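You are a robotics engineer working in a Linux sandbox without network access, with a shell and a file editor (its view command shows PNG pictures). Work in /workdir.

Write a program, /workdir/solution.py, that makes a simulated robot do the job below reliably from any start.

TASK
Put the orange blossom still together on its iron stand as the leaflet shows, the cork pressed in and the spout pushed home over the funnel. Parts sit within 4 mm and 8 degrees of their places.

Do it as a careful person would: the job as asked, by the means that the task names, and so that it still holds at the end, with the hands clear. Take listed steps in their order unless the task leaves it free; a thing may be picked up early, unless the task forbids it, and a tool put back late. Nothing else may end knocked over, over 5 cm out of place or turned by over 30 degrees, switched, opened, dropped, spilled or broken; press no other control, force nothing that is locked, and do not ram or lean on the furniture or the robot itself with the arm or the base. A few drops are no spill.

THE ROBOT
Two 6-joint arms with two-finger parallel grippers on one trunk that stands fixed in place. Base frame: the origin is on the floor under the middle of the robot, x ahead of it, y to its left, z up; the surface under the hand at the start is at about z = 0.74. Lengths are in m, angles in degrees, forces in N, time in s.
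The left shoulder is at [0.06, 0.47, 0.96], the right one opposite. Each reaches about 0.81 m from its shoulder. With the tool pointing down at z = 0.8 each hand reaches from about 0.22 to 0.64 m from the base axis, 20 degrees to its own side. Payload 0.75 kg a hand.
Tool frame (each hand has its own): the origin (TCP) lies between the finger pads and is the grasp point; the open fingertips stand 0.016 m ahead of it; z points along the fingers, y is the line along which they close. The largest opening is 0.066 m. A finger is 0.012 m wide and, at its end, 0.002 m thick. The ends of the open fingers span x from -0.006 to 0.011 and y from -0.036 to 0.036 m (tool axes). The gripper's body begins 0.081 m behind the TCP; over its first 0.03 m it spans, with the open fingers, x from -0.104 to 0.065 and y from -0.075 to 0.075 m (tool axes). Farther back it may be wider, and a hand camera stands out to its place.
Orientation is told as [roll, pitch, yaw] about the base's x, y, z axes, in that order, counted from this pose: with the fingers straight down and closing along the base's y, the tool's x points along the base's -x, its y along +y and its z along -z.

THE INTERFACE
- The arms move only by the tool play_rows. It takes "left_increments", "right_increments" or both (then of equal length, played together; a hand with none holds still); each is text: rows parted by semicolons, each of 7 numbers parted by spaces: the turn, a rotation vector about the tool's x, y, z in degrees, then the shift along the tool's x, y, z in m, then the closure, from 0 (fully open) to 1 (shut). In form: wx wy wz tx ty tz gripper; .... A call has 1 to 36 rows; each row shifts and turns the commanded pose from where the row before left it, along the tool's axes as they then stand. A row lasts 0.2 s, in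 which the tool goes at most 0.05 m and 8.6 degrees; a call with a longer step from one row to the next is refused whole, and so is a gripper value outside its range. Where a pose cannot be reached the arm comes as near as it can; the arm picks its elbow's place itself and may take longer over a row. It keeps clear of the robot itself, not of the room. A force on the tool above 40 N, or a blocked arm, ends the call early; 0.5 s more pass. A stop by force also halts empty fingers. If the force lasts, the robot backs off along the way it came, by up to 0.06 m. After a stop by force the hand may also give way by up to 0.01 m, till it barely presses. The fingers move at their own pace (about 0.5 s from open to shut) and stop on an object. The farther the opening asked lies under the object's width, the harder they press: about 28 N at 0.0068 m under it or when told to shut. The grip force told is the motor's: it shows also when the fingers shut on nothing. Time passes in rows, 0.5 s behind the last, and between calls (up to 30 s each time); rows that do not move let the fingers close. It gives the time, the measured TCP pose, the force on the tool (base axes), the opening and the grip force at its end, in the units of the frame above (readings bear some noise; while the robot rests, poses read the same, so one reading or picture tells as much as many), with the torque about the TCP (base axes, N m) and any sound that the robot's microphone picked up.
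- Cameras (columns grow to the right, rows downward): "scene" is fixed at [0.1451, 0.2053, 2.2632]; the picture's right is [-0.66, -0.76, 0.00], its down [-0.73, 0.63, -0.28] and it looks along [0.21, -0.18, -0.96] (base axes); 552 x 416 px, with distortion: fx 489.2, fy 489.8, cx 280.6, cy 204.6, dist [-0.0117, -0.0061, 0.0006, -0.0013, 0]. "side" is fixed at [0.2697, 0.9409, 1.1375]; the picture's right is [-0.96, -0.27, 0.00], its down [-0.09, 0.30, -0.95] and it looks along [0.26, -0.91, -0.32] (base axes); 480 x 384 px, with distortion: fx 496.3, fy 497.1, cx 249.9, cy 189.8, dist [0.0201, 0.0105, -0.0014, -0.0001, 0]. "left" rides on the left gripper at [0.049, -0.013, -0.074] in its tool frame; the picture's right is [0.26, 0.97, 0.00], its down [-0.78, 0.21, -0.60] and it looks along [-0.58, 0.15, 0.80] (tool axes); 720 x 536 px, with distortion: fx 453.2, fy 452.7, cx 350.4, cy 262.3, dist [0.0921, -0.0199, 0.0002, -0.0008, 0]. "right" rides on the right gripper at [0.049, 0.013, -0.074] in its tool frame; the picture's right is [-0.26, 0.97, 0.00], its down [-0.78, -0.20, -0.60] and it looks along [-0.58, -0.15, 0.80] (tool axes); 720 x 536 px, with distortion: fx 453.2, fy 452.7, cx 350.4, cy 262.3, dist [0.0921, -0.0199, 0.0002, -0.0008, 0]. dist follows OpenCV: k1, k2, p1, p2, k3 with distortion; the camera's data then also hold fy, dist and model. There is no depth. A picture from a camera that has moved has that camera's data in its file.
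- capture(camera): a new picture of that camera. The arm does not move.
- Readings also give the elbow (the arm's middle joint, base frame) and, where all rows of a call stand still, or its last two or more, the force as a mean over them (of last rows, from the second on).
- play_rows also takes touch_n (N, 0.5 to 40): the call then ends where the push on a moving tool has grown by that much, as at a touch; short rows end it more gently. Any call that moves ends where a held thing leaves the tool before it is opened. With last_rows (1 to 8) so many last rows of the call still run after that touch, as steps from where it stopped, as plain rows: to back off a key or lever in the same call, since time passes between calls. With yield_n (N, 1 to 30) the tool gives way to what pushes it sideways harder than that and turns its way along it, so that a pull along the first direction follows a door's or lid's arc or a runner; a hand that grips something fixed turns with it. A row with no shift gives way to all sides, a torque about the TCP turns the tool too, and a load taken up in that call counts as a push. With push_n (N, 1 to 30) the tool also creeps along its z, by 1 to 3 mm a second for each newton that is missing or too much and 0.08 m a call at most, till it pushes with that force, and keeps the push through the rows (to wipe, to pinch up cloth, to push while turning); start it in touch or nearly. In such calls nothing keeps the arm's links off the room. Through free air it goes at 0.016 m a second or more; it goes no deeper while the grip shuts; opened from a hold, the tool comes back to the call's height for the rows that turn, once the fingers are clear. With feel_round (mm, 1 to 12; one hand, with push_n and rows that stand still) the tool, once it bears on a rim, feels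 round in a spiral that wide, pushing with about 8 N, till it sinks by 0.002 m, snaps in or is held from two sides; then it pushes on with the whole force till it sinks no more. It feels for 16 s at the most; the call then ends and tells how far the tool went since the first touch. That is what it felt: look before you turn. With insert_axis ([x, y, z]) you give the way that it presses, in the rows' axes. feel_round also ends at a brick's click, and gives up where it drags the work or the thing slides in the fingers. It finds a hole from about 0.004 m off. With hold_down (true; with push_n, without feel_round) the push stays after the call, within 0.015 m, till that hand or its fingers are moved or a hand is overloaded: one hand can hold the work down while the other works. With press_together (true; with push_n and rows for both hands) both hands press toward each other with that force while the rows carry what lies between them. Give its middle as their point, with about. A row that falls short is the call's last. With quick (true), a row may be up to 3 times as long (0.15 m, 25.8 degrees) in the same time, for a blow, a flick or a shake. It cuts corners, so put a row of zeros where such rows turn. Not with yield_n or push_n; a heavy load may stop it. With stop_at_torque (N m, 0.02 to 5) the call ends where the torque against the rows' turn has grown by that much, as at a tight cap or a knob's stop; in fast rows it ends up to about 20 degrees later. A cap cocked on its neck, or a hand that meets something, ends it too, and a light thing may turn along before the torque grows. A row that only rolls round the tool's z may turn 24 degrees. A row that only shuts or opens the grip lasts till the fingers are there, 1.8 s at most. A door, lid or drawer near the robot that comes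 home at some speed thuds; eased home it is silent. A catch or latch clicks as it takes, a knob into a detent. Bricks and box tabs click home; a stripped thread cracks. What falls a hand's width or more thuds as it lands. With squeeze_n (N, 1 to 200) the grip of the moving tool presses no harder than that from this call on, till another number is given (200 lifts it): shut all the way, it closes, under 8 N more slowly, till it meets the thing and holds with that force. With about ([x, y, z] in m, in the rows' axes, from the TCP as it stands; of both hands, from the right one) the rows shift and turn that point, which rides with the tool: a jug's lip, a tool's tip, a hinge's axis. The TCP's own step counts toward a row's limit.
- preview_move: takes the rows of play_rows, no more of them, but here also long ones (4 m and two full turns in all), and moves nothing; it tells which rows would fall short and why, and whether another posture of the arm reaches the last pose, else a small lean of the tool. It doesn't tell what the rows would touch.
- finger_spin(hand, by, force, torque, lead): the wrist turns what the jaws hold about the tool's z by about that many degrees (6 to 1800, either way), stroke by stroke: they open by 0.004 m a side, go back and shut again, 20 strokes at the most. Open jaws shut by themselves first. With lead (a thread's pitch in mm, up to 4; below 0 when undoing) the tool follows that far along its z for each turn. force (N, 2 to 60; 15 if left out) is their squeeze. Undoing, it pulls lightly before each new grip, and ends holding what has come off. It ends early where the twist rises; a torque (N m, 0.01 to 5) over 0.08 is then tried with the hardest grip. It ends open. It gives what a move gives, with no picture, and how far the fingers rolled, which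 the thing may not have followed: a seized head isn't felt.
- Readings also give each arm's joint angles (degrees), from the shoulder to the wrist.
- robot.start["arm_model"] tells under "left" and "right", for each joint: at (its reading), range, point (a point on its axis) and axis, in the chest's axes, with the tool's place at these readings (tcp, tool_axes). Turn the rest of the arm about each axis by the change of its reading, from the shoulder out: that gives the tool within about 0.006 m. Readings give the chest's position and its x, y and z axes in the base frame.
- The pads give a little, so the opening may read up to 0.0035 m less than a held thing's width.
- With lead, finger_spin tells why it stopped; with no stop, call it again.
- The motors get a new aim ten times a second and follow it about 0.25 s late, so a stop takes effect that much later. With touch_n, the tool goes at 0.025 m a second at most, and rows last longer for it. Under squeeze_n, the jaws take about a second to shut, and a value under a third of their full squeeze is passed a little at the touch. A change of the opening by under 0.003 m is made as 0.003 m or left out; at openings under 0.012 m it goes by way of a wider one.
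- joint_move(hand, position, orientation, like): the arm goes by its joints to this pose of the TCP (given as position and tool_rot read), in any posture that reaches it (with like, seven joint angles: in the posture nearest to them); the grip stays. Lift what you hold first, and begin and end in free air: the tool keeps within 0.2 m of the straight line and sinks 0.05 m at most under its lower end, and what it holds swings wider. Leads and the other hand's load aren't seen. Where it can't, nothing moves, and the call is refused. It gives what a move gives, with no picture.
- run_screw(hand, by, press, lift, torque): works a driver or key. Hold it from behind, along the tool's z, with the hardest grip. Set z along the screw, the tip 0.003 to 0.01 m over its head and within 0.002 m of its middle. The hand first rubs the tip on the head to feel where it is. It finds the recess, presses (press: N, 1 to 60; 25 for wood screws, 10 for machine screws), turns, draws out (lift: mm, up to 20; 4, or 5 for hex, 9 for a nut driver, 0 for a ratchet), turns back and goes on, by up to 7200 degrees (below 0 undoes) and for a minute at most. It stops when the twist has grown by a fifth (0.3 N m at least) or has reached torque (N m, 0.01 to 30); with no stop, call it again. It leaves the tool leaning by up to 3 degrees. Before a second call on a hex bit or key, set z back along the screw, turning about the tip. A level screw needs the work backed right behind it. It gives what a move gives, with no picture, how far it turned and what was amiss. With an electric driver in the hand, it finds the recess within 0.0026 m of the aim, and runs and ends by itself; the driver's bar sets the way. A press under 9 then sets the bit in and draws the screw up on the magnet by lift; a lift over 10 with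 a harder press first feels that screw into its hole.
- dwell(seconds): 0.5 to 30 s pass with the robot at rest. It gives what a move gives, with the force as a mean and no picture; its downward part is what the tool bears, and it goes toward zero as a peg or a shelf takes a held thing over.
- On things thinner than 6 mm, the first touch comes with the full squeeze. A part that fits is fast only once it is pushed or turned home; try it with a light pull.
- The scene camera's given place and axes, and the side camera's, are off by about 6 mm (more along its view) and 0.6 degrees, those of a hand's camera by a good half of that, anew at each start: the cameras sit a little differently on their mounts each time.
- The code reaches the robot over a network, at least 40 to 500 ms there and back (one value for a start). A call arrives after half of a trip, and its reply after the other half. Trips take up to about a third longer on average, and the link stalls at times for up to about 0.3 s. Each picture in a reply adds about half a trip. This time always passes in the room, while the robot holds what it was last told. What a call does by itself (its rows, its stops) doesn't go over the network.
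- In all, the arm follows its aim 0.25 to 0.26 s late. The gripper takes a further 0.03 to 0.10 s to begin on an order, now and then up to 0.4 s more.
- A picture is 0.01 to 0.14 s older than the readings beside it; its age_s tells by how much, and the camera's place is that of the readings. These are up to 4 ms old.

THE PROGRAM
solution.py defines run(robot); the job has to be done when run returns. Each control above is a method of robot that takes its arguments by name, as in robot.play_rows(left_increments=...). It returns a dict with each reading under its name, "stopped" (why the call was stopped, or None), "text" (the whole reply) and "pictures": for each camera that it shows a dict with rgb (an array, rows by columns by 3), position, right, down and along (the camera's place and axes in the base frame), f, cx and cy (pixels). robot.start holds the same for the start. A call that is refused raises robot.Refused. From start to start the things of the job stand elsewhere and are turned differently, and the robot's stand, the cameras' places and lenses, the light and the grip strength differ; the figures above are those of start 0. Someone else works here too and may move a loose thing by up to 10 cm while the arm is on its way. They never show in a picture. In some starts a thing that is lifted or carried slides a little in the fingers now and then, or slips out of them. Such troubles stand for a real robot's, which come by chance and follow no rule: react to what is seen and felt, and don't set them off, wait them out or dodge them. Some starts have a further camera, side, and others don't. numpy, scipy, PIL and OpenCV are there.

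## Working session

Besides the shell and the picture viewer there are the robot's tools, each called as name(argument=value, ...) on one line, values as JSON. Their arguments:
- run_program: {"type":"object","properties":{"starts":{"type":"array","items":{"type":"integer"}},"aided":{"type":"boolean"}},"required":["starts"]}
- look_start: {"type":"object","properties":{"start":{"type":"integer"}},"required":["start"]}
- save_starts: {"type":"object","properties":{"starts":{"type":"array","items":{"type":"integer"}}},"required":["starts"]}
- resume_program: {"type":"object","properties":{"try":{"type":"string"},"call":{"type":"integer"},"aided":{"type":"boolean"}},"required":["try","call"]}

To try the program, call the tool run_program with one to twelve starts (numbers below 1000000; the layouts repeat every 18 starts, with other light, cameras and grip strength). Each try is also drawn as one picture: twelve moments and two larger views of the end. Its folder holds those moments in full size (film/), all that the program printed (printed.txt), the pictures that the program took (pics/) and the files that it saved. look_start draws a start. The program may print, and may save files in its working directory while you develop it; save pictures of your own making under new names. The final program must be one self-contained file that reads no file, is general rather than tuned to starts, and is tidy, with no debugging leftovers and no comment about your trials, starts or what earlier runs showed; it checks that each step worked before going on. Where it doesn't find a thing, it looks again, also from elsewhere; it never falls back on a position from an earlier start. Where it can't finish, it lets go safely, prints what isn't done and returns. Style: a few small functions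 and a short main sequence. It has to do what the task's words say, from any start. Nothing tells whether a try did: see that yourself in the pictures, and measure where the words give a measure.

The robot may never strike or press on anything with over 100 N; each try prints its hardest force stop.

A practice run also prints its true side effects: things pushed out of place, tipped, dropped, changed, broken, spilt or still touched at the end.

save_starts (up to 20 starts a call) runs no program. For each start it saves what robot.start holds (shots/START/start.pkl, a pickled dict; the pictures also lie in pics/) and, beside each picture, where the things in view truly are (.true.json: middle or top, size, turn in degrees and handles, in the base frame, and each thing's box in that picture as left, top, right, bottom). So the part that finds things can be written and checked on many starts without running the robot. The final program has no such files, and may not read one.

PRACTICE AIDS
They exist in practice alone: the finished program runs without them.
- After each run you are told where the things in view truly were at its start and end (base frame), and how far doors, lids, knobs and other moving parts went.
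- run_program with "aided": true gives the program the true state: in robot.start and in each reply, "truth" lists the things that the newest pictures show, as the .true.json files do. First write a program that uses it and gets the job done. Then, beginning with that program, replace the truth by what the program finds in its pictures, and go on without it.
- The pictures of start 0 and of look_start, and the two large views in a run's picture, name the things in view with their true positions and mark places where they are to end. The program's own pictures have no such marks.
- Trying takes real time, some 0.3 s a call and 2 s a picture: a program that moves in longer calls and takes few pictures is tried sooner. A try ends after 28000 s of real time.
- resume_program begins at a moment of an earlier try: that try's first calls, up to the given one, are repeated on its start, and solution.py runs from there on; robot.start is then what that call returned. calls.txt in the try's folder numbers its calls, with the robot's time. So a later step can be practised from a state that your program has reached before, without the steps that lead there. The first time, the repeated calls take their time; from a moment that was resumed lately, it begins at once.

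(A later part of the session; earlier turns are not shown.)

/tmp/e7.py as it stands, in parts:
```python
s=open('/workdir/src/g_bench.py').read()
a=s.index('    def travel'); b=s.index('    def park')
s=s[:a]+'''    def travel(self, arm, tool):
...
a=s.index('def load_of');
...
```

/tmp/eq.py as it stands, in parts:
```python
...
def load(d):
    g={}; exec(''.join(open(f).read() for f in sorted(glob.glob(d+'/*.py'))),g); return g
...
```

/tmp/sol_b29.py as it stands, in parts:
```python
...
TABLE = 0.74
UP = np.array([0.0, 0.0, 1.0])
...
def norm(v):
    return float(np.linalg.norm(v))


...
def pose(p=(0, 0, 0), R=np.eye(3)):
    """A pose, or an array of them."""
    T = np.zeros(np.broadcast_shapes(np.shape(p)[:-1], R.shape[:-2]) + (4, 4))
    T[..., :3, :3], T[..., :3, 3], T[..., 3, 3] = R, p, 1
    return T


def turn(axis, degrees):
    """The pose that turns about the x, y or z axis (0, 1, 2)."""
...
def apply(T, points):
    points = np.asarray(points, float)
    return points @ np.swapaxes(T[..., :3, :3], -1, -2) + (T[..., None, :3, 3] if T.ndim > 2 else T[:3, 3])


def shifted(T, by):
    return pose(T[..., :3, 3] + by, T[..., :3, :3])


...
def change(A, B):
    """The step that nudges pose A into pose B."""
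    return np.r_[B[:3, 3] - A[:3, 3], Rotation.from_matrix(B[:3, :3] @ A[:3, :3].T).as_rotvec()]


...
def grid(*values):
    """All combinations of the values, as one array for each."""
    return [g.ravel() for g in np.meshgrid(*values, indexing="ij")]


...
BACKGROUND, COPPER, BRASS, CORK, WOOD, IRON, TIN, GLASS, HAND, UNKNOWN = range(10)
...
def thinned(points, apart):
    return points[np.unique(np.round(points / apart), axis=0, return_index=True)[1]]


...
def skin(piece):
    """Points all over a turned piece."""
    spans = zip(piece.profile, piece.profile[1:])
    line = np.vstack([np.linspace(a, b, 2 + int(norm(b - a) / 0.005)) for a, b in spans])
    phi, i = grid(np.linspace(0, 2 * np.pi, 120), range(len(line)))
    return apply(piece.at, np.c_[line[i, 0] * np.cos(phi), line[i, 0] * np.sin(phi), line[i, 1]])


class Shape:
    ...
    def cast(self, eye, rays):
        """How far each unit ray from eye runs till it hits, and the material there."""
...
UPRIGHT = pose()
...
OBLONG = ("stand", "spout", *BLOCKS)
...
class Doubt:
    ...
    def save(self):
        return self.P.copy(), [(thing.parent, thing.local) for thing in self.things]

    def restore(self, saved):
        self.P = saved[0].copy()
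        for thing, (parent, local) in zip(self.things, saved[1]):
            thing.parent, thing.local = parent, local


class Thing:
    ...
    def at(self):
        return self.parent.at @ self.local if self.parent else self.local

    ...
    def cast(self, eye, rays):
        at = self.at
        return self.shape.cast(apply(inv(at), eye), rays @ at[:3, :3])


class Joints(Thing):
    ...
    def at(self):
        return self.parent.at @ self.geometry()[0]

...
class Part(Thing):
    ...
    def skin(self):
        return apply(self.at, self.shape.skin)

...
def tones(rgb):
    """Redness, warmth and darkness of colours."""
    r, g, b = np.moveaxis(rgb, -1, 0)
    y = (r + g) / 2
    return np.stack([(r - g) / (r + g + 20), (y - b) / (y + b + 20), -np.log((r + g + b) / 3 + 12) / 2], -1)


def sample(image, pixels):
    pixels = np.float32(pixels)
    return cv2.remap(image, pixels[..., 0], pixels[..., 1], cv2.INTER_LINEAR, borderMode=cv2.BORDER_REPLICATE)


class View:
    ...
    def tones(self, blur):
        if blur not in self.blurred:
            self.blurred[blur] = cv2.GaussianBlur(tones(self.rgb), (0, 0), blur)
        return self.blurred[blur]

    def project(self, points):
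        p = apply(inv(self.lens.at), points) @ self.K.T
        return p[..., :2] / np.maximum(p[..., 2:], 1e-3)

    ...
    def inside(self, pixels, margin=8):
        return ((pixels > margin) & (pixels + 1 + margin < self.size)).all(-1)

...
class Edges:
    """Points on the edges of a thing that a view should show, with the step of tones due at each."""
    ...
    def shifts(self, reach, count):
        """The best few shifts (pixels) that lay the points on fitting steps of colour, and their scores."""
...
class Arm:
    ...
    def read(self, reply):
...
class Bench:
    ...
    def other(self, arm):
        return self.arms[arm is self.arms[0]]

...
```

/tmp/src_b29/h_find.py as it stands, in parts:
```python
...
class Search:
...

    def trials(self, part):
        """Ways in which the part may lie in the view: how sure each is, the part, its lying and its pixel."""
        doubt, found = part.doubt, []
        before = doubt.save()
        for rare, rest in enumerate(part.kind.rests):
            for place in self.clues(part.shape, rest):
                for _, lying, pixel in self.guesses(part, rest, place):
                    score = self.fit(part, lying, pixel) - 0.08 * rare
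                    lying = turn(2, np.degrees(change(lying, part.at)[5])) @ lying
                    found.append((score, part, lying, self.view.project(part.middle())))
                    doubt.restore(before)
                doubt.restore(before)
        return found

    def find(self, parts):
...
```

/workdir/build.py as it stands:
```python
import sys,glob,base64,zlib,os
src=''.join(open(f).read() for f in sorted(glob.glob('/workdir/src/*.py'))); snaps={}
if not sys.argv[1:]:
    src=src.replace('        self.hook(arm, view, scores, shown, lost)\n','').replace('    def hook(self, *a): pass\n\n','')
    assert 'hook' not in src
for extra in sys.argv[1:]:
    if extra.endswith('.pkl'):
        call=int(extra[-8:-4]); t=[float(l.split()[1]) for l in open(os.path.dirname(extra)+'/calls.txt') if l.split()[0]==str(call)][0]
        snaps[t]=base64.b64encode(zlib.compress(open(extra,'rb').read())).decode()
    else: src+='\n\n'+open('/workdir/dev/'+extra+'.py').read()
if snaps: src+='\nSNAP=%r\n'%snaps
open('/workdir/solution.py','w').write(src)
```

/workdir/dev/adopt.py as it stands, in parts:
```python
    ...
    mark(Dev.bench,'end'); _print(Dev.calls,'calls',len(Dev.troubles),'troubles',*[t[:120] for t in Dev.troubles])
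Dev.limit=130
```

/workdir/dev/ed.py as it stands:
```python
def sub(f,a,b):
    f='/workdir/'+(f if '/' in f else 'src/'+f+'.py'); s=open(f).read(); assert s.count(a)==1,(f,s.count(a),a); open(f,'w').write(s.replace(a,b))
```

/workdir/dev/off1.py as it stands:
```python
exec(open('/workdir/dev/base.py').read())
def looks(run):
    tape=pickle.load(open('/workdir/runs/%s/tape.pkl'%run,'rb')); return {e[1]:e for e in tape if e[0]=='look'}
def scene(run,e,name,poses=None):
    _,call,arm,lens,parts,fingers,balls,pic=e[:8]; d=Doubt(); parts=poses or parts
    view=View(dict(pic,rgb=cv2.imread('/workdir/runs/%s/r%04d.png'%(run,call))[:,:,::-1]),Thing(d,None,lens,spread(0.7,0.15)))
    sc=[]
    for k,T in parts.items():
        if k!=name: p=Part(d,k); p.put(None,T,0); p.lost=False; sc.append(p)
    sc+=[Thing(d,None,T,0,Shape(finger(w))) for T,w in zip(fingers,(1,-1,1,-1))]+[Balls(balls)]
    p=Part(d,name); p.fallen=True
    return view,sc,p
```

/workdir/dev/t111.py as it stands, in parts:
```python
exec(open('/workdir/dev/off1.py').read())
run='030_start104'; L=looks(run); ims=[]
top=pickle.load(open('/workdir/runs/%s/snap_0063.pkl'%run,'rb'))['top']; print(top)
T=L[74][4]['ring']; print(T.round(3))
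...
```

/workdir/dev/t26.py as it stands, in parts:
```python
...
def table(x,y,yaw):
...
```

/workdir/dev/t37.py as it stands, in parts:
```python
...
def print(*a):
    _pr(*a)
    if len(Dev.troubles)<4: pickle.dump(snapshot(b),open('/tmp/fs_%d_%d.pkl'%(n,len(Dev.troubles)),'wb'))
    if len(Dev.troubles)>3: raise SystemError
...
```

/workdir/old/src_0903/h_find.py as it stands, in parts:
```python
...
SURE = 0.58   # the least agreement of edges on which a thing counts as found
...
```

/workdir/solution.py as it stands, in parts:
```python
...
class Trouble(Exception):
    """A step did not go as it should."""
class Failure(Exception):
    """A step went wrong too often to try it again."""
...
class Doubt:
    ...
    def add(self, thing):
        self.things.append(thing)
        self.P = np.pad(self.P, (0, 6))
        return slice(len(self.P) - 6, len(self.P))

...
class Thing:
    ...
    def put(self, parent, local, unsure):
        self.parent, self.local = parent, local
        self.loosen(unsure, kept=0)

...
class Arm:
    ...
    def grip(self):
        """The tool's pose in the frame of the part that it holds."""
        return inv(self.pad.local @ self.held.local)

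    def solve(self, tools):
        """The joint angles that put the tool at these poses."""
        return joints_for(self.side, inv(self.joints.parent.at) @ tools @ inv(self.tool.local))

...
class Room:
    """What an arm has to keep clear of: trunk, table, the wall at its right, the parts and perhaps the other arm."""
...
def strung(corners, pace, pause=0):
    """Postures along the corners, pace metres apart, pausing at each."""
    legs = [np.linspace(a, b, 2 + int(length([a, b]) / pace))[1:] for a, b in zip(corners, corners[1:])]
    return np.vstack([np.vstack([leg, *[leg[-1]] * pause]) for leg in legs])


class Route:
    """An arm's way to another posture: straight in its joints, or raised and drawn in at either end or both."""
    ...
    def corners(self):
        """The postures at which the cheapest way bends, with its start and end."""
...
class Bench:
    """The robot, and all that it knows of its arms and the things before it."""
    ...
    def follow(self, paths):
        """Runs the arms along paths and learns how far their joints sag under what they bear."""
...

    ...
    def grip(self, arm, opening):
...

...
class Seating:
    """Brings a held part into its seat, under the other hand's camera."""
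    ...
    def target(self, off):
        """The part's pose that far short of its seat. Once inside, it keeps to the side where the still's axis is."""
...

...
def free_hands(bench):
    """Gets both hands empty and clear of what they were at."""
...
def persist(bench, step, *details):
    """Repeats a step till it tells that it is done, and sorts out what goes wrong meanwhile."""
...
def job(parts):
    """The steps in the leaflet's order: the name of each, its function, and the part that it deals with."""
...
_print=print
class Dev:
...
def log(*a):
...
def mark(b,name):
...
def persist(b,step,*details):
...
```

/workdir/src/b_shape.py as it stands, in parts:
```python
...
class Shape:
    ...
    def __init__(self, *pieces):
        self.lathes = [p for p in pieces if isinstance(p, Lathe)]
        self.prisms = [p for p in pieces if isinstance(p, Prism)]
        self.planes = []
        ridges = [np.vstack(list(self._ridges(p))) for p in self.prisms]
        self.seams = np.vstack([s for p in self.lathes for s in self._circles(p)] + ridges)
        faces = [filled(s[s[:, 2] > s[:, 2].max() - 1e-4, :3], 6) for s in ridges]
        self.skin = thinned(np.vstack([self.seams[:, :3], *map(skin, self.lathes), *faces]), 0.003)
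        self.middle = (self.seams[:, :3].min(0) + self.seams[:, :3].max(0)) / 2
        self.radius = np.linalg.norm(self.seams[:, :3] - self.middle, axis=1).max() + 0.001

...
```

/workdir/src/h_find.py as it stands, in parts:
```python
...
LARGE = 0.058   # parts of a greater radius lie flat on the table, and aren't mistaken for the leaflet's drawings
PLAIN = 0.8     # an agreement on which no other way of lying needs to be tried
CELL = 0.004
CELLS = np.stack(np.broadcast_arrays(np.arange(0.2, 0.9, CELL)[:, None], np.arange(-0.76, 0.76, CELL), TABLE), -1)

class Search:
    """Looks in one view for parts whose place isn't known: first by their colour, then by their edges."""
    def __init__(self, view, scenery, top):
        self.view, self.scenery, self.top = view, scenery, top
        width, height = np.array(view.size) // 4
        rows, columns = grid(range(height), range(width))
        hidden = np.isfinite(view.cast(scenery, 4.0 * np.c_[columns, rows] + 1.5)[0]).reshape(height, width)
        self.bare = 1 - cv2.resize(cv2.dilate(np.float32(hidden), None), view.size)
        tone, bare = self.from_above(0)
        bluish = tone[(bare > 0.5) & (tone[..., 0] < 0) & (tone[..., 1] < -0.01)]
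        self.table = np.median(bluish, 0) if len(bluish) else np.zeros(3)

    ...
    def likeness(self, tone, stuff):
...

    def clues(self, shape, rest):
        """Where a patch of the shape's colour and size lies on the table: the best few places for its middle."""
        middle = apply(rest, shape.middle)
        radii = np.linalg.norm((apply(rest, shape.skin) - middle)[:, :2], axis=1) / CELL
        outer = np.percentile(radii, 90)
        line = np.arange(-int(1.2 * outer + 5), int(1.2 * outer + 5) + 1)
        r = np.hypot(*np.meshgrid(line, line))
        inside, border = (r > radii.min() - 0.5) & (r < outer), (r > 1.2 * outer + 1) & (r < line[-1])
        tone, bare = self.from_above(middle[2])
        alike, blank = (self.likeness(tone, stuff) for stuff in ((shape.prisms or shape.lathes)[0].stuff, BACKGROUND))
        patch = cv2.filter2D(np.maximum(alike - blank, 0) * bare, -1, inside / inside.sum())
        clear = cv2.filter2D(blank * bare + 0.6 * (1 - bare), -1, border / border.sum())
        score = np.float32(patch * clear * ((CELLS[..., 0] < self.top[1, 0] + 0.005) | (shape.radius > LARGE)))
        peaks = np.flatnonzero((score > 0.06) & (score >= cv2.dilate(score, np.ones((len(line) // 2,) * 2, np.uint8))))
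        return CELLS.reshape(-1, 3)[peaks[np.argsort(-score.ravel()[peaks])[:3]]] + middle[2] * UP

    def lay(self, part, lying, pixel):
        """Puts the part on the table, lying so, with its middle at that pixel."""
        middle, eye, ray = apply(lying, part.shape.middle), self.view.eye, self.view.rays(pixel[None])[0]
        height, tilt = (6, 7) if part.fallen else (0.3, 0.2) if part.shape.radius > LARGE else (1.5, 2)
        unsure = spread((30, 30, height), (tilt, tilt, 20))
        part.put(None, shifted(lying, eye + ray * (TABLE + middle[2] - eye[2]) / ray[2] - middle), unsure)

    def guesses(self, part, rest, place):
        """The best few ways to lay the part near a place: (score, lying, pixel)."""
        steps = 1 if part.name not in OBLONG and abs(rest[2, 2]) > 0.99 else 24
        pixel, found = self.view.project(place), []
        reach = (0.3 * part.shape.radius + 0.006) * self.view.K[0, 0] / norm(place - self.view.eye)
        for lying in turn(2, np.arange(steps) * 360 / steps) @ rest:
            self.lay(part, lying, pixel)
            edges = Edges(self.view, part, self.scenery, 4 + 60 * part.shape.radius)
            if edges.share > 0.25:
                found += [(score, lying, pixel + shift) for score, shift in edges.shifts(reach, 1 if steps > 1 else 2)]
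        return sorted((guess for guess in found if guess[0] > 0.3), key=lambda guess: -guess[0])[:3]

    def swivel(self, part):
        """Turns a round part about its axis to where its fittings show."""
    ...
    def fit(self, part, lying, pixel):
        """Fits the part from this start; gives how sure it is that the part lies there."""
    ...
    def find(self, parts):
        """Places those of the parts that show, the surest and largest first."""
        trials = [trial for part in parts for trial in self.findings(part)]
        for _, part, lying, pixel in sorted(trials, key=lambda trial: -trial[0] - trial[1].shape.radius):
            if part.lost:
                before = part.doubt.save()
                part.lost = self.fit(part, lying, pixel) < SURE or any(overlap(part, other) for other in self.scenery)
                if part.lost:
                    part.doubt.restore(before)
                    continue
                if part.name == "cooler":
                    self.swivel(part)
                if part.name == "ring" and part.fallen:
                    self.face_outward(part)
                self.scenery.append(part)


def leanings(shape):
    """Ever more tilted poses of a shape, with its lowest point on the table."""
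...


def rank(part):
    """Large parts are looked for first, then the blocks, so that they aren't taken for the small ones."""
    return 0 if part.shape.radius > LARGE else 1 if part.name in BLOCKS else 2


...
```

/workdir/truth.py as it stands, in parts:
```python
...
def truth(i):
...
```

View /workdir/v/m.png

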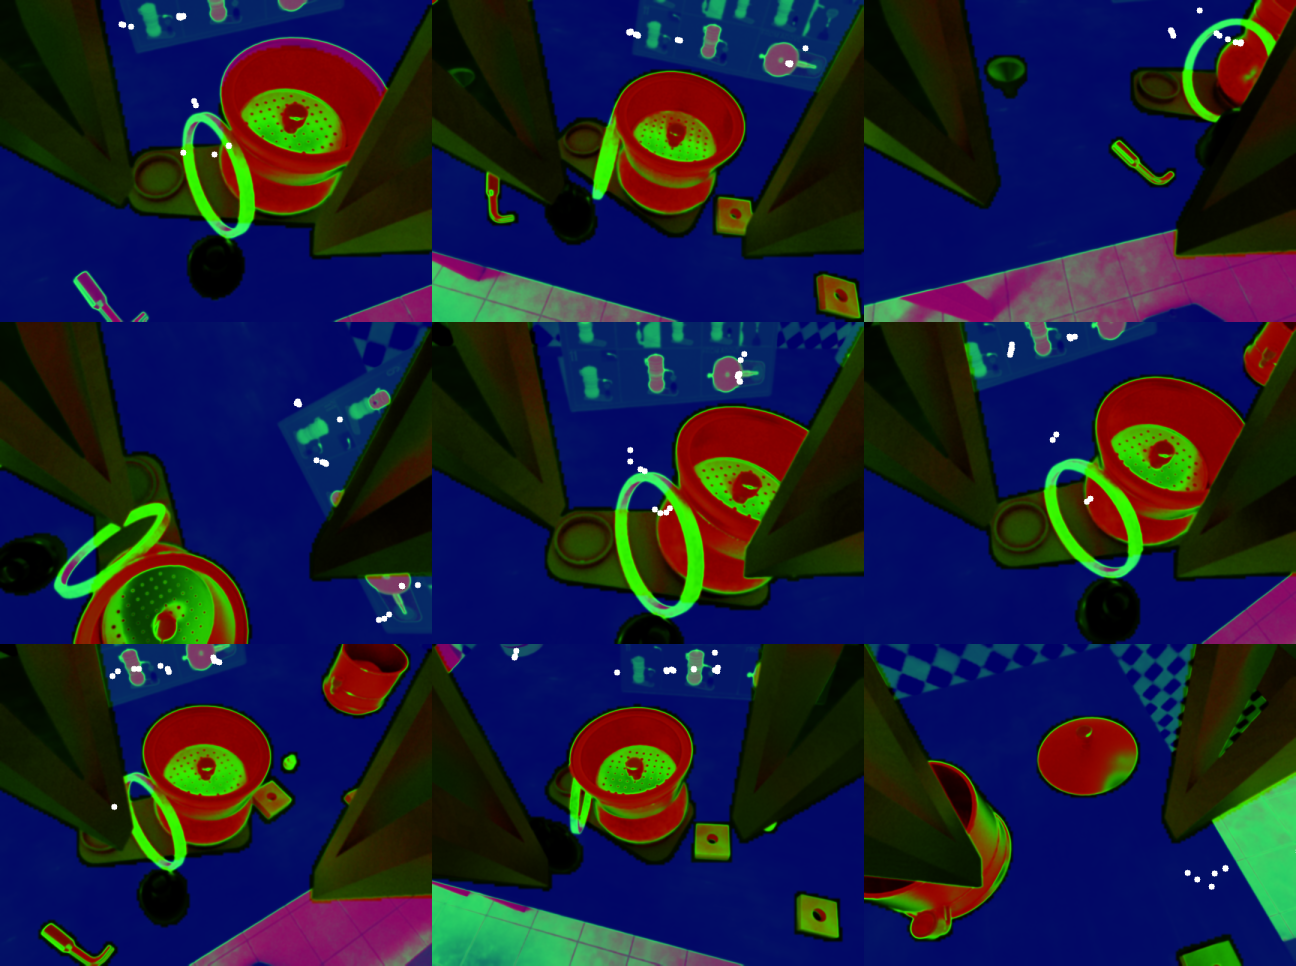

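```bash
cd /workdir && cp /tmp/src_b29/h_find.py src/h_find.py && cat > /tmp/e2.py <<'E'
import sys; sys.path.insert(0,'/workdir/dev')
from ed import sub
sub('h_find','''CELL = 0.004
''','''PLAIN = 0.8     # an agreement on which no other way of lying needs to be tried
CELL = 0.004
''')
sub('h_find','''        hidden = np.isfinite(view.cast(scenery, 4.0 * np.c_[columns, rows] + 1.5)[0]).reshape(height, width)
        self.bare = 1 - cv2.resize(cv2.dilate(np.float32(hidden), None), view.size)
''','''        self.far, self.stuff = (x.reshape(height, width) for x in view.cast(scenery, 4.0 * np.c_[columns, rows] + 1.5))
        self.bare = 1 - cv2.resize(cv2.dilate(np.float32(np.isfinite(self.far)), None), view.size)
''')
sub('h_find','''        alike, blank = (self.likeness(tone, stuff) for stuff in ((shape.prisms or shape.lathes)[0].stuff, BACKGROUND))
''','''        alike, blank = self.likeness(tone, shape.stuff), self.likeness(tone, BACKGROUND)
''')
sub('b_shape','''        self.planes = []
''','''        self.planes, self.stuff = [], pieces[0].stuff
''')
sub('h_find','''    def lay(self, part, lying, pixel):
''','''    def evidence(self, height, stuff):
        """How much each cell of a level plane looks like the material; fairly so where that can't be told."""
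        cells, eye = CELLS + height * UP, self.view.eye
        pixels = self.view.project(cells)
        columns, rows = np.moveaxis(np.clip(pixels // 4, 0, np.array(self.far.shape[::-1]) - 1).astype(int), -1, 0)
        hidden = self.far[rows, columns] < np.linalg.norm(cells - eye, axis=-1)
        alike = self.likeness(sample(self.view.tones(1), pixels), stuff)
        behind = eye[0] + (cells[..., 0] - eye[0]) * (eye[2] - TABLE) / (eye[2] - TABLE - height)
        usable = self.view.inside(pixels, 0) & (behind > self.top[0, 0] - 0.03)
        return np.float32(usable * np.where(hidden | (self.stuff[rows, columns] == stuff), 0.25, alike))

    def votes(self, part):
        """For each way of leaning, the place where most of the part would lie on its own colour, and how much."""
        shape, (height, width) = part.shape, CELLS.shape[:2]
        n, points = int(shape.radius / CELL) + 1, thinned(shape.skin, shape.radius / 4)
        layers = np.array([np.pad(self.evidence(k * CELL, shape.stuff), n) for k in range(2 * n + 1)])
        on_table = ((CELLS[..., :2] > self.top[0] - 0.02) & (CELLS[..., :2] < self.top[1] + 0.02)).all(-1)
        for lying in leanings(part.kind):
            middle = apply(lying, shape.middle)
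            cells = np.round((apply(lying, points) - middle * (1, 1, 0)) / CELL).astype(int) + (n, n, 0)
            score = sum(layers[k, i:i + height, j:j + width] for i, j, k in cells) * on_table / len(cells)
            yield score.max(), lying, CELLS.reshape(-1, 3)[score.argmax()] + middle[2] * UP

    def lay(self, part, lying, pixel):
''')
sub('h_find','''    def guesses(self, part, rest, place):
        """The best few ways to lay the part near a place: (score, lying, pixel)."""
        steps = 1 if part.name not in OBLONG and abs(rest[2, 2]) > 0.99 else 24
        pixel, found = self.view.project(place), []
        reach = (0.3 * part.shape.radius + 0.006) * self.view.K[0, 0] / norm(place - self.view.eye)
        for lying in turn(2, np.arange(steps) * 360 / steps) @ rest:
            self.lay(part, lying, pixel)
            edges = Edges(self.view, part, self.scenery, 4 + 60 * part.shape.radius)
            if edges.share > 0.25:
                found += [(score, lying, pixel + shift) for score, shift in edges.shifts(reach, 1 if steps > 1 else 2)]
        return sorted((guess for guess in found if guess[0] > 0.3), key=lambda guess: -guess[0])[:3]
''','''    def guesses(self, part, starts, count):
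        """From ways of lying near places, the best few by the part's edges: each a way of lying and a pixel."""
        before, found = part.doubt.save(), []
        for lying, place in starts:
            pixel = self.view.project(place)
            reach = (0.3 * part.shape.radius + 0.006) * self.view.K[0, 0] / norm(place - self.view.eye)
            self.lay(part, lying, pixel)
            edges = Edges(self.view, part, self.scenery, 4 + 60 * part.shape.radius)
            if edges.share > 0.25:
                found += [(score, lying, pixel + shift) for score, shift in edges.shifts(reach, 1 + (len(starts) == 1))]
        part.doubt.restore(before)
        return [guess[1:] for guess in sorted(found, key=lambda guess: -guess[0])[:count] if guess[0] > 0.3]
''')
sub('h_find','''    def trials(self, part):
        """Ways in which the part may lie in the view: how sure each is, the part, its lying and its pixel."""
        doubt, found = part.doubt, []
        before = doubt.save()
        for rare, rest in enumerate(part.kind.rests):
            for place in self.clues(part.shape, rest):
                for _, lying, pixel in self.guesses(part, rest, place):
                    score = self.fit(part, lying, pixel) - 0.08 * rare
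                    lying = turn(2, np.degrees(change(lying, part.at)[5])) @ lying
                    found.append((score, part, lying, self.view.project(part.middle())))
                    doubt.restore(before)
                doubt.restore(before)
        return found
''','''    def trial(self, part, lying, pixel, handicap):
        """Tries a guess out: gives how sure it is, the part, and its way of lying and its pixel after the fit."""
        before = part.doubt.save()
        score = self.fit(part, lying, pixel) - handicap
        if part.fallen:
            lying = shifted(part.at, -TABLE * UP)
        else:
            lying = turn(2, np.degrees(change(lying, part.at)[5])) @ lying
        pixel = self.view.project(part.middle())
        part.doubt.restore(before)
        return score, part, lying, pixel

    def trials(self, part):
        """Tries the ways in which the part can rest on the table and, once it has fallen, those of leaning."""
        found = []
        for rare, rest in enumerate(part.kind.rests):
            yaws = np.arange(0, 360, 15 if part.name in OBLONG or abs(rest[2, 2]) < 0.99 else 360)
            for place in self.clues(part.shape, rest):
                starts = [(lying, place) for lying in turn(2, yaws) @ rest]
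                found += [self.trial(part, *guess, 0.08 * rare) for guess in self.guesses(part, starts, 3)]
        if part.fallen and all(trial[0] < PLAIN for trial in found):
            starts = [vote[1:] for vote in sorted(self.votes(part), key=lambda vote: -vote[0])[:60] if vote[0] > 0.4]
            found += [self.trial(part, *guess, 0.04) for guess in self.guesses(part, starts, 8)]
        return found

    def face_outward(self, ring):
        """Takes the more open one of the ring's two like sides for its top."""
        others = cKDTree(np.vstack([other.skin() for other in self.scenery if isinstance(other, Part)]))
        sides = ring.at @ np.array([UPRIGHT, pose(2 * ring.shape.middle) @ turn(0, 180)])
        fronts = apply(sides, [0.06 * UP])[:, 0]
        ring.local = sides[np.minimum(others.query(fronts)[0], fronts[:, 2] - TABLE).argmax()]
''')
sub('h_find','''                    self.swivel(part)
''','''                    self.swivel(part)
                if part.name == "ring" and part.fallen:
                    self.face_outward(part)
''')
sub('h_find','''def rank(part):''','''def leanings(kind):
    """A part's usual rest, tilted and turned every way, with its lowest point on the table."""
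    tilt, yaw = grid(range(0, 181, 15), range(0, 360, 15))
    poses = (turn(2, yaw) @ turn(1, tilt) @ kind.rests[0])[(tilt % 180 > 0) | (yaw == 0)]
    return shifted(poses, -apply(poses, kind.shape.skin)[..., 2:].min(1) * UP)


def rank(part):''')
E
python3 /tmp/e2.py; cd dev; cat > t112.py <<'E'
exec(open('/workdir/dev/off1.py').read())
run='030_start104'; L=looks(run); ims=[]
top=pickle.load(open('/workdir/runs/%s/snap_0063.pkl'%run,'rb'))['top']
cs=[c for c in L if c>16][int(sys.argv[1])::2]
for c in cs:
    view,sc,p=scene(run,L[c],'ring'); S=Search(view,sc,top); t=time.time()
    v=max(x[0] for x in S.votes(p)); t1=time.time()
    tr=sorted([x[0] for x in S.trials(p)])[::-1][:4]; t2=time.time()
    if tr and tr[0]>SURE: S.find([p])
    print(c,'vote %.2f %.1fs %.1fs'%(v,t1-t,t2-t1),np.round(tr,2),'' if p.lost else ((1000*p.middle()).round(),p.at[:3,2].round(2)),flush=True)
E
export OMP_NUM_THREADS=1 OPENBLAS_NUM_THREADS=1; (python3 t112.py 0 > /tmp/a0 & python3 t112.py 1 > /tmp/a1; wait); sort -n /tmp/a0 /tmp/a1
```

```text
18 vote 0.59 1.1s 1.9s [0.82 0.81 0.8  0.45] (array([473., 103., 803.]), array([-0.18,  0.96,  0.23]))
21 vote 0.44 1.1s 1.7s [0.31 0.28 0.28 0.27] 
23 vote 0.64 1.1s 1.9s [0.81 0.81 0.81 0.81] (array([470., 100., 812.]), array([-0.18,  0.95,  0.24]))
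26 vote 0.32 1.0s 1.0s [] 
28 vote 0.27 1.1s 1.2s [] 
31 vote 0.59 1.2s 1.9s [0.52 0.52 0.51 0.51] 
33 vote 0.52 1.1s 1.9s [ 0.3   0.28 -0.02 -0.03] 
35 vote 0.66 1.1s 2.3s [0.81 0.81 0.54 0.54] (array([473.,  99., 815.]), array([-0.18,  0.95,  0.24]))
38 vote 0.29 1.1s 1.1s [] 
40 vote 0.36 1.0s 1.1s [] 
42 vote 0.40 1.0s 1.0s [-0.04 -0.04] 
45 vote 0.56 1.1s 1.8s [ 0.78  0.78  0.68 -0.04] (array([478., 104., 796.]), array([-0.17,  0.96,  0.23]))
47 vote 0.65 0.9s 1.9s [0.8  0.8  0.59 0.58] (array([474.,  99., 814.]), array([-0.17,  0.96,  0.24]))
49 vote 0.30 0.9s 0.9s [] 
51 vote 0.45 0.9s 1.2s [ 0.   -0.01 -0.02 -0.04] 
54 vote 0.38 1.1s 1.2s [] 
56 vote 0.35 0.8s 0.9s [] 
58 vote 0.32 0.9s 0.9s [] 
61 vote 0.62 0.9s 1.7s [0.77 0.77 0.54 0.5 ] (array([477.,  98., 811.]), array([-0.18,  0.95,  0.24]))
63 vote 0.48 0.9s 1.6s [0.81 0.8  0.8  0.8 ] (array([475.,  98., 812.]), array([-0.17,  0.96,  0.23]))
66 vote 0.37 0.8s 0.9s [] 
67 vote 0.35 0.8s 0.8s [] 
69 vote 0.34 0.8s 0.8s [] 
72 vote 0.32 0.9s 0.9s [0.] 
74 vote 0.82 0.8s 1.7s [0.79 0.79 0.79 0.79] (array([474.,  99., 815.]), array([-0.17,  0.96,  0.24]))
76 vote 0.70 0.9s 2.0s [0.81 0.81 0.57 0.55] (array([474.,  98., 813.]), array([-0.18,  0.95,  0.24]))
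77 vote 0.70 0.8s 1.7s [0.81 0.81 0.54 0.54] (array([474.,  99., 812.]), array([-0.18,  0.95,  0.24]))
79 vote 0.75 0.9s 1.8s [0.81 0.8  0.8  0.52] (array([474.,  98., 812.]), array([-0.18,  0.96,  0.24]))
81 vote 0.60 0.7s 1.3s [0.51 0.46 0.42 0.42] 
83 vote 0.52 0.8s 1.3s [0.48 0.44 0.43 0.43] 
85 vote 0.62 0.7s 1.5s [0.79 0.79 0.67 0.67] (array([474.,  98., 813.]), array([-0.17,  0.96,  0.24]))
88 vote 0.33 0.7s 0.8s [] 
90 vote 0.38 0.7s 0.7s [] 
92 vote 0.54 0.7s 1.4s [0.69 0.68 0.68 0.59] (array([477., 100., 809.]), array([-0.18,  0.96,  0.23]))
95 vote 0.56 0.7s 1.5s [0.8  0.8  0.49 0.49] (array([474.,  98., 813.]), array([-0.17,  0.96,  0.24]))
97 vote 0.49 0.7s 1.2s [0.37 0.36 0.34 0.33] 
100 vote 0.42 0.8s 1.1s [ 0.07  0.   -0.04 -0.04] 
102 vote 0.31 0.7s 0.8s [] 
105 vote 0.48 0.8s 1.4s [0.56 0.51] 
107 vote 0.47 0.8s 1.1s [0.46 0.45 0.44 0.23] 
109 vote 0.67 0.8s 1.9s [0.81 0.8  0.55 0.55] (array([475.,  98., 813.]), array([-0.18,  0.95,  0.24]))
112 vote 0.32 0.9s 0.9s [] 
114 vote 0.35 0.9s 0.9s [] 
116 vote 0.37 0.8s 0.8s [] 
119 vote 0.53 0.9s 1.8s [0.82 0.82 0.78 0.74] (array([475., 103., 806.]), array([-0.22,  0.94,  0.27]))
121 vote 0.48 0.8s 1.2s [0.43 0.4  0.18 0.17] 
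123 vote 0.33 0.9s 1.0s [0. 0.] 
125 vote 0.72 0.9s 1.6s [ 0.5   0.41  0.   -0.04] 
128 vote 0.38 0.9s 0.9s [] 
130 vote 0.35 0.8s 0.9s [] 
```

```bash
cd /workdir && sed -i 's/^Dev.limit=130/Dev.limit=110/' dev/adopt.py && python3 build.py draw hook adopt
```

```text
(no output)
```

resume_program(try="029_start104", call=549, aided=true)

```text
start 104: the program ran to its end; ended at 1435 s after 64 calls; force stops 0; side effects: none; picture: runs/031_start104/film.png
truly, at the start (base frame, m): iron stand middle [0.621, -0.122, 0.748], turned -64.0 degrees; copper boiler middle [0.417, 0.349, 0.79], turned -71.0 degrees; blossom pan middle [0.693, 0.372, 0.776], turned 104.0 degrees; sieve disc middle [0.439, 0.16, 0.755], turned 88.0 degrees; cork ring middle [0.597, 0.166, 0.745], turned 87.0 degrees; copper cooler middle [0.608, -0.438, 0.792], turned -86.0 degrees; copper lid middle [0.42, -0.534, 0.765], turned 38.0 degrees; blossom water bottle middle [0.472, -0.349, 0.792], turned -110.0 degrees; tin funnel middle [0.461, -0.107, 0.767], turned -81.0 degrees; spout pipe middle [0.381, -0.078, 0.748], turned -110.0 degrees; cork stopper middle [0.45, 0.053, 0.753], turned -16.0 degrees; funnel block middle [0.461, -0.107, 0.751], turned -81.0 degrees; stopper block middle [0.385, -0.25, 0.749], turned -90.0 degrees
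truly, at the end (base frame, m): 
64 calls 0 troubles
```

```bash
cd /workdir; cut -c1-190 runs/031_start104/log.txt | tail -n +8 | head -90
```

```text
  9 1296 look l stand 0.80 bottl 0.71 +funnel LOST ring,cooler,cork,lid,spout,cork block,funnel block
 10 1307   go l 11 at [  289    25  1079] miss [ 2.3 -0.  -3.8] 0.5d sag [-1.3 -0.2 -1.7  1.6  0.6 -0.7] F [-6.1  9.  -4.6] gap 66.0
 11 1307 look l pan 0.79 stand 0.77 sieve 0.79 boile 0.73 bottl 0.73 +ring +spout +cork block +funnel block LOST cooler,cork,lid
 12 1318   go l 21 at [  315   471  1114] miss [-5.4 -0.3 12.4] 2.1d sag [-0.3  1.6 -0.9  0.4 -0.3  0.1] F [ 5.  -0.6  3.6] gap 66.0
 13 1320   go r 4 at [ 293 -474 1086] miss [-0.7 -0.6 -0.4] 0.3d sag [ 0.3  0.2 -0.3 -0.2  0.1  0.3] F [-3.4  0.5 -2.8] gap 65.7
 14 1320 look r  +cooler +lid LOST cork
 15 1326   go r 16 at [ 289 -249 1086] miss [-1.8  2.5 -0.6] 1.1d sag [-0.8 -0.2  0.2  0.7 -0.3 -1.1] F [-4.4 -2.7 -1.6] gap 65.7
 16 1326 look r coole 0.77 lid 0.85 cork  0.87 stand 0.80 funne 0.86 +cork
 17 1336   go r 14 at [ 317 -471 1104] miss [-3.7 -1.4  3.8] 1.1d sag [ 0.2  0.9 -0.  -0.2 -0.4  0.3] F [ 4.5  0.3  3.5] gap 65.7
 18 1342   go l 26 at [ 239   85  933] miss [ -2.8   0.8 -17.6] 2.2d sag [-1.3 -0.8 -1.3  2.3 -0.6 -2.3] F [ 0.8  0.   1.8] gap 66.0
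 19 1342 look l pan 0.80 stand 0.68 ring 0.79 bottl 0.76 boile 0.62 funne 0.86
 20 1351   go l 34 at [ 499  286  920] miss [ 12.    4.5  12.5] 4.4d sag [-0.2  0.2 -0.9  0.6  0.5  0.5] F [-4.   0.   0.2] gap 66.0
 21 1351 look l pan 0.77 ring 0.85 stand 0.59 coole 0.74 boile 0.65 bottl 0.75 f 0.56 f 0.73
 21 1351 GAUGE ring off [ 1.2 -0.6] 
 21 1351 ===== inspect
 22 1356   go l 9 at [ 476  219  970] miss [-2.6 -0.1 -4.1] 1.1d sag [-0.6  0.1 -1.4  1.2  0.5 -0.3] F [-0.3 -0.4 -4.1] gap 66.0
 23 1356 look l pan 0.75 stand 0.63 coole 0.82 boile 0.61 lid 0.82 bottl 0.66 sieve 0.78 +ring
 23 1356 LEG ring left ease 1.00 to pan tilt 59 az -91 -> tilt 20 az -6
 23 1356 ===== take
 24 1366   go l 12 at [ 428  143  880] miss [ 6.4  2.9  2.1] 0.9d sag [-0.   0.1 -0.8  1.5  0.7 -0.2] F [ 1.1 -0.2  2.3] gap 36.0
 25 1366 look l ring 0.86 pan 0.60 lid 0.82 stand 0.47 boile 0.60 cork  0.88
 26 1369   go l 4 at [ 421  118  863] miss [ 0.   0.2 -0.1] 0.5d sag [ 0.   0.2 -1.2  0.7  0.8  0.8] F [-4.4  2.2  2.4] gap 36.0
 27 1369 look l pan 0.63 ring 0.83 lid 0.82 stand 0.39 boile 0.51 cork  0.88 bottl 0.59
 28 1372   go l 3 at [ 421  103  856] miss [ 0.8 -0.7  0.7] 0.4d sag [ 0.   0.  -0.9  0.8  0.6  0.2] F [-4.7  3.9  1.4] gap 36.0
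 29 1373   go l 2 at [ 420   96  850] miss [-0.4 -0.8 -0.9] 0.3d sag [-0.  -0.2 -0.8  0.5  0.5  0.6] F [-5.1  3.2  2.7] gap 36.0
 30 1375 grip l gap 6.6 force 28.4
 31 1378   go l 8 at [ 440  117  879] miss [-1.2 -0.  -2.1] 0.6d sag [-0.1 -0.3 -0.9  0.8  0.6  0.2] F [-1.  -0.5 -3.6] gap 6.6
 32 1378 look l pan 0.50 boile 0.40 ring 0.76 lid 0.82 stand 0.42 cork  0.88 pad [ 0.7 -0.1 -0.7 -0.3  0.3 -0.6]
 32 1378 ===== seat.run
 34 1392   go l 34 at [ 477   78  966] miss [-5.2 -0.7 -2.9] 0.9d sag [-0.8 -0.2 -1.6  1.4  0.2 -0.6] F [-5.   4.9 -1.1] gap 6.6
 35 1397   go r 20 at [ 486 -108 1001] miss [  1.8   1.3 -12.8] 1.7d sag [-0.1 -0.4  0.3  0.8 -0.2 -0.6] F [-7.9 -4.8 -0.4] gap 65.7
 36 1397 look r pan 0.76 ring 0.68 f 0.56 sieve 0.65 f 0.73 funne 0.79 bottl 0.74 off [-5.7 -4.  41.8] pad [-0.2  0.1  2.6  0.2 -0.3 -1.1]
 37 1397 look l sieve 0.81 stand 0.73 pan 0.57 ring 0.71 off [-6.  -3.  41.6] pad [ 0.1  0.2  1.6 -0.3 -0.3 -0.9]
 37 1397 offset 41.5 6.9 turned 1.5
 38 1401   go l 4 at [ 484   78  943] miss [ 0.4  0.1 -3.3] 0.4d sag [-0.8 -0.6 -1.4  1.5  0.1 -0.8] F [ 7.2 -8.1 -0.2] gap 6.6
 39 1405   go r 17 at [ 373  -52 1000] miss [-2.2 -1.3 -3.1] 1.0d sag [-0.3 -0.5  0.1  1.  -0.8 -0.4] F [ 4.8  5.7  0.3] gap 65.7
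 40 1405 look r pan 0.78 ring 0.80 f 0.64 sieve 0.65 funne 0.74 f 0.66 off [-0.4  0.2 18.9] pad [ 1.   0.2  0.  -0.3 -0.1 -1.3]
 41 1405 look l sieve 0.77 stand 0.68 pan 0.39 ring 0.76 off [-0.3  0.2 19.1] pad [ 0.4  0.1  0.1 -0.4 -0.5 -1.4]
 41 1405 offset 19.1 0.4 turned 0.1
 42 1409   go l 2 at [ 484   78  933] miss [-0.8 -0.1 -1.3] 0.4d sag [-0.8 -0.3 -2.3  1.5  1.  -0.9] F [-1.   0.3  1.3] gap 6.6
 43 1409 look r ring 0.80 pan 0.70 f 0.65 sieve 0.83 stand 0.80 f 0.74 funne 0.74 off [-1.7  0.7  8.4] pad [ 0.4 -0.1  0.3  0.  -0.7 -1.6]
 44 1409 look l sieve 0.79 pan 0.40 stand 0.70 ring 0.71 off [-1.4  1.1  8.3] pad [ 0.2  0.1  0.1 -0.2 -0.7 -1.7]
 44 1409 offset 8.3 1.8 turned 0.3
 45 1412   go l 1 at [ 486   78  936] miss [ 0.9 -0.1  3.6] 0.3d sag [-0.7 -0.3 -1.7  1.2  0.5 -0.5] F [-5.2  5.3  0. ] gap 6.6
 46 1412 look r pan 0.75 ring 0.80 f 0.68 sieve 0.77 f 0.72 stand 0.83 funne 0.74 off [ 1.9 -1.6 14.3] pad [ 0.8  0.2 -0.2 -0.4 -0.1 -2. ]
 47 1412 look l stand 0.72 pan 0.29 sieve 0.80 ring 0.69 off [-2.2 -1.2 14.9] pad [ 1.8  0.   0.1 -0.9 -0.3 -0.6]
 47 1412 offset 14.9 2.6 turned 0.7
 48 1416   go l 4 at [ 486   79  933] miss [ 1.1  0.9  2.1] 0.4d sag [-0.7 -0.1 -1.6  1.4  0.4 -0.8] F [-1.1  1.6  1.4] gap 6.6
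 49 1416 look r pan 0.78 ring 0.80 f 0.68 sieve 0.75 f 0.72 stand 0.76 funne 0.75 off [  4.8   0.5  10.9] pad [ 1.8  0.1  0.2 -0.6 -0.2 -0.8]
 50 1416 look l pan 0.56 sieve 0.78 stand 0.68 ring 0.71 off [  5.8   1.3  11.1] pad [ 1.7  0.1  0.2 -0.7 -0.2 -0.3]
 50 1416 offset 11.1 5.9 turned 0.2
 51 1419   go l 2 at [ 480   80  925] miss [-1.   1.4 -5.9] 0.6d sag [-0.7 -0.4 -2.1  1.4  0.6 -0.8] F [ 8.  -7.3  1.1] gap 6.6
 52 1419 look r ring 0.77 pan 0.69 f 0.68 sieve 0.79 funne 0.75 f 0.81 off [-1.8  0.8  2. ] pad [ 1.8  0.2  0.1 -1.1  0.4 -0.5]
 53 1419 look l sieve 0.84 pan 0.56 stand 0.73 ring 0.74 off [-1.1  1.7  2.1] pad [ 1.7  0.1  0.4 -1.   0.5 -0.6]
 53 1419 offset 2.1 2.0 turned 0.5
 54 1422   go l 3 at [ 482   77  937] miss [ 0.6 -1.1  5.4] 0.6d sag [-0.7 -0.1 -1.8  1.5  0.5 -0.8] F [-7.3  6.4 -2.4] gap 6.6
 55 1422 look r pan 0.78 ring 0.81 f 0.69 sieve 0.75 f 0.72 funne 0.74 off [ 0.4 -2.2 15.1] pad [ 1.7  0.2  0.1 -1.   0.5 -0.6]
 56 1422 look l pan 0.64 sieve 0.79 stand 0.70 ring 0.71 off [ 1.3 -1.2 15.2] pad [ 1.8  0.2  0.4 -1.   0.5 -0.4]
 56 1422 offset 15.2 1.7 turned 0.6
 57 1426   go l 3 at [ 481   79  931] miss [-0.6  1.2 -1.2] 0.5d sag [-0.7 -0.1 -1.8  1.5  0.4 -0.7] F [ 1.2 -2.3  2.9] gap 6.6
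 57 1426 ===== seat.lower
 58 1427   go l 3 at [ 481   78  924] miss [ 0.2  0.  -0.6] 0.1d sag [-0.7 -0.1 -1.8  1.4  0.5 -0.6] F [ 1.5 -3.8  8.2] gap 6.6
 59 1427 look r pan 0.67 ring 0.79 f 0.70 sieve 0.81 funne 0.74 f 0.78 off [-0.9 -0.9  0.9] pad [ 1.8  0.4 -0.2 -1.5  0.4 -0.4]
 60 1427 look l sieve 0.84 pan 0.61 stand 0.74 ring 0.77 off [-0.1  0.1  0.9] pad [ 1.6  0.2  0.1 -1.3  0.5 -0.6]
 60 1427 offset 0.9 0.8 turned 0.3
 60 1427 ===== let_go
 61 1430 grip l gap 35.6 force 0.1
 62 1433   go l 7 at [ 465   77  979] miss [-0.6 -1.5 -3.1] 0.4d sag [-0.9 -0.5 -1.7  1.5  0.6 -0.5] F [ 1.1  0.2 -3.8] gap 35.6
 63 1433 look r pan 0.72 ring 0.80 f 0.57 sieve 0.81 f 0.62 funne 0.74 off [-0.7 -0.9  0.7]
 64 1433 look l sieve 0.76 ring 0.84 pan 0.73 stand 0.79 bottl 0.78 off [-0.3 -0.3  0.6]
 64 1433 SITS ring True 0.4 0.6 0.6
 64 1433 ===== end
```

```bash
cd /workdir && cat > dev/drops.py <<'E'
# practice only: lets parts go on purpose during the carry, to exercise the recovery
ODDS=dict(boiler=.25,pan=.5,sieve=.9,ring=.9,cooler=.4,cork=.8,lid=.9,bottle=.7,funnel=.9,spout=.9)
Dev.dropped=set(); Dev.armed=False; Dev.limit=1100
_srun=Seating.run
def _run2(s):
    if s.part.name not in Dev.dropped:
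        Dev.dropped.add(s.part.name)
        if Dev.rng.random()<ODDS[s.part.name]:
            b,arm=s.bench,s.arm; tool=s.target(s.depth+0.04)@arm.grip
            path=strung(Route(Room(b,[arm.held],b.other(arm)),arm,arm.solve(tool)).corners(),0.025,pause=2); f=Dev.rng.uniform(.35,1)
            b.follow({arm:path[:max(1,round(f*len(path)))]})
            log('DROP',s.part.name,'f %.2f'%f,'at',1000*s.part.middle(),'from seat',1000*(s.part.at-s.target(0))[:3,3])
            b.grip(arm,arm.gap+0.012); b.grip(arm,0); raise Trouble('dropped on purpose')
    return _srun(s)
Seating.run=_run2
_print2=print
def print(*a):
    _print2(*a); log('TRUTH',Dev.part.name,{k:v for k,v in Dev.truth.get(Dev.part.name,{}).items() if k in('centre','tilt','yaw')})
    if "can't be found" in a[0] or Dev.bench.troubles>3: raise Failure(a[0])
def _job(robot):
    b=Bench(robot); Dev.rng=np.random.default_rng(int(abs(robot.start['right_position'][0])*1e4+abs(robot.start['left_position'][1])*1e7)); gone=[]
    for name,step,*part in job(b.parts)[:-1]:
        if part and (part[0].name in gone or part[0].kind.support in gone): continue
        try: persist(b,step,*part)
        except Failure as why:
            log('UNRECOVERED',name,why); _print('unrecovered',name,why); mark(b,'inspect'); p=part[0]; b.troubles=0
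            if p.name in('stand','boiler','pan','ring'): return
            free_hands(b); gone.append(p.name); p.put(None,pose((0,0,-1)),0); p.lost=False
_run=_job
E
python3 build.py draw hook drops; python3 -c "import ast;ast.parse(open('solution.py').read())"; cp -r src /tmp/src_b32
```

```text
(no output)
```

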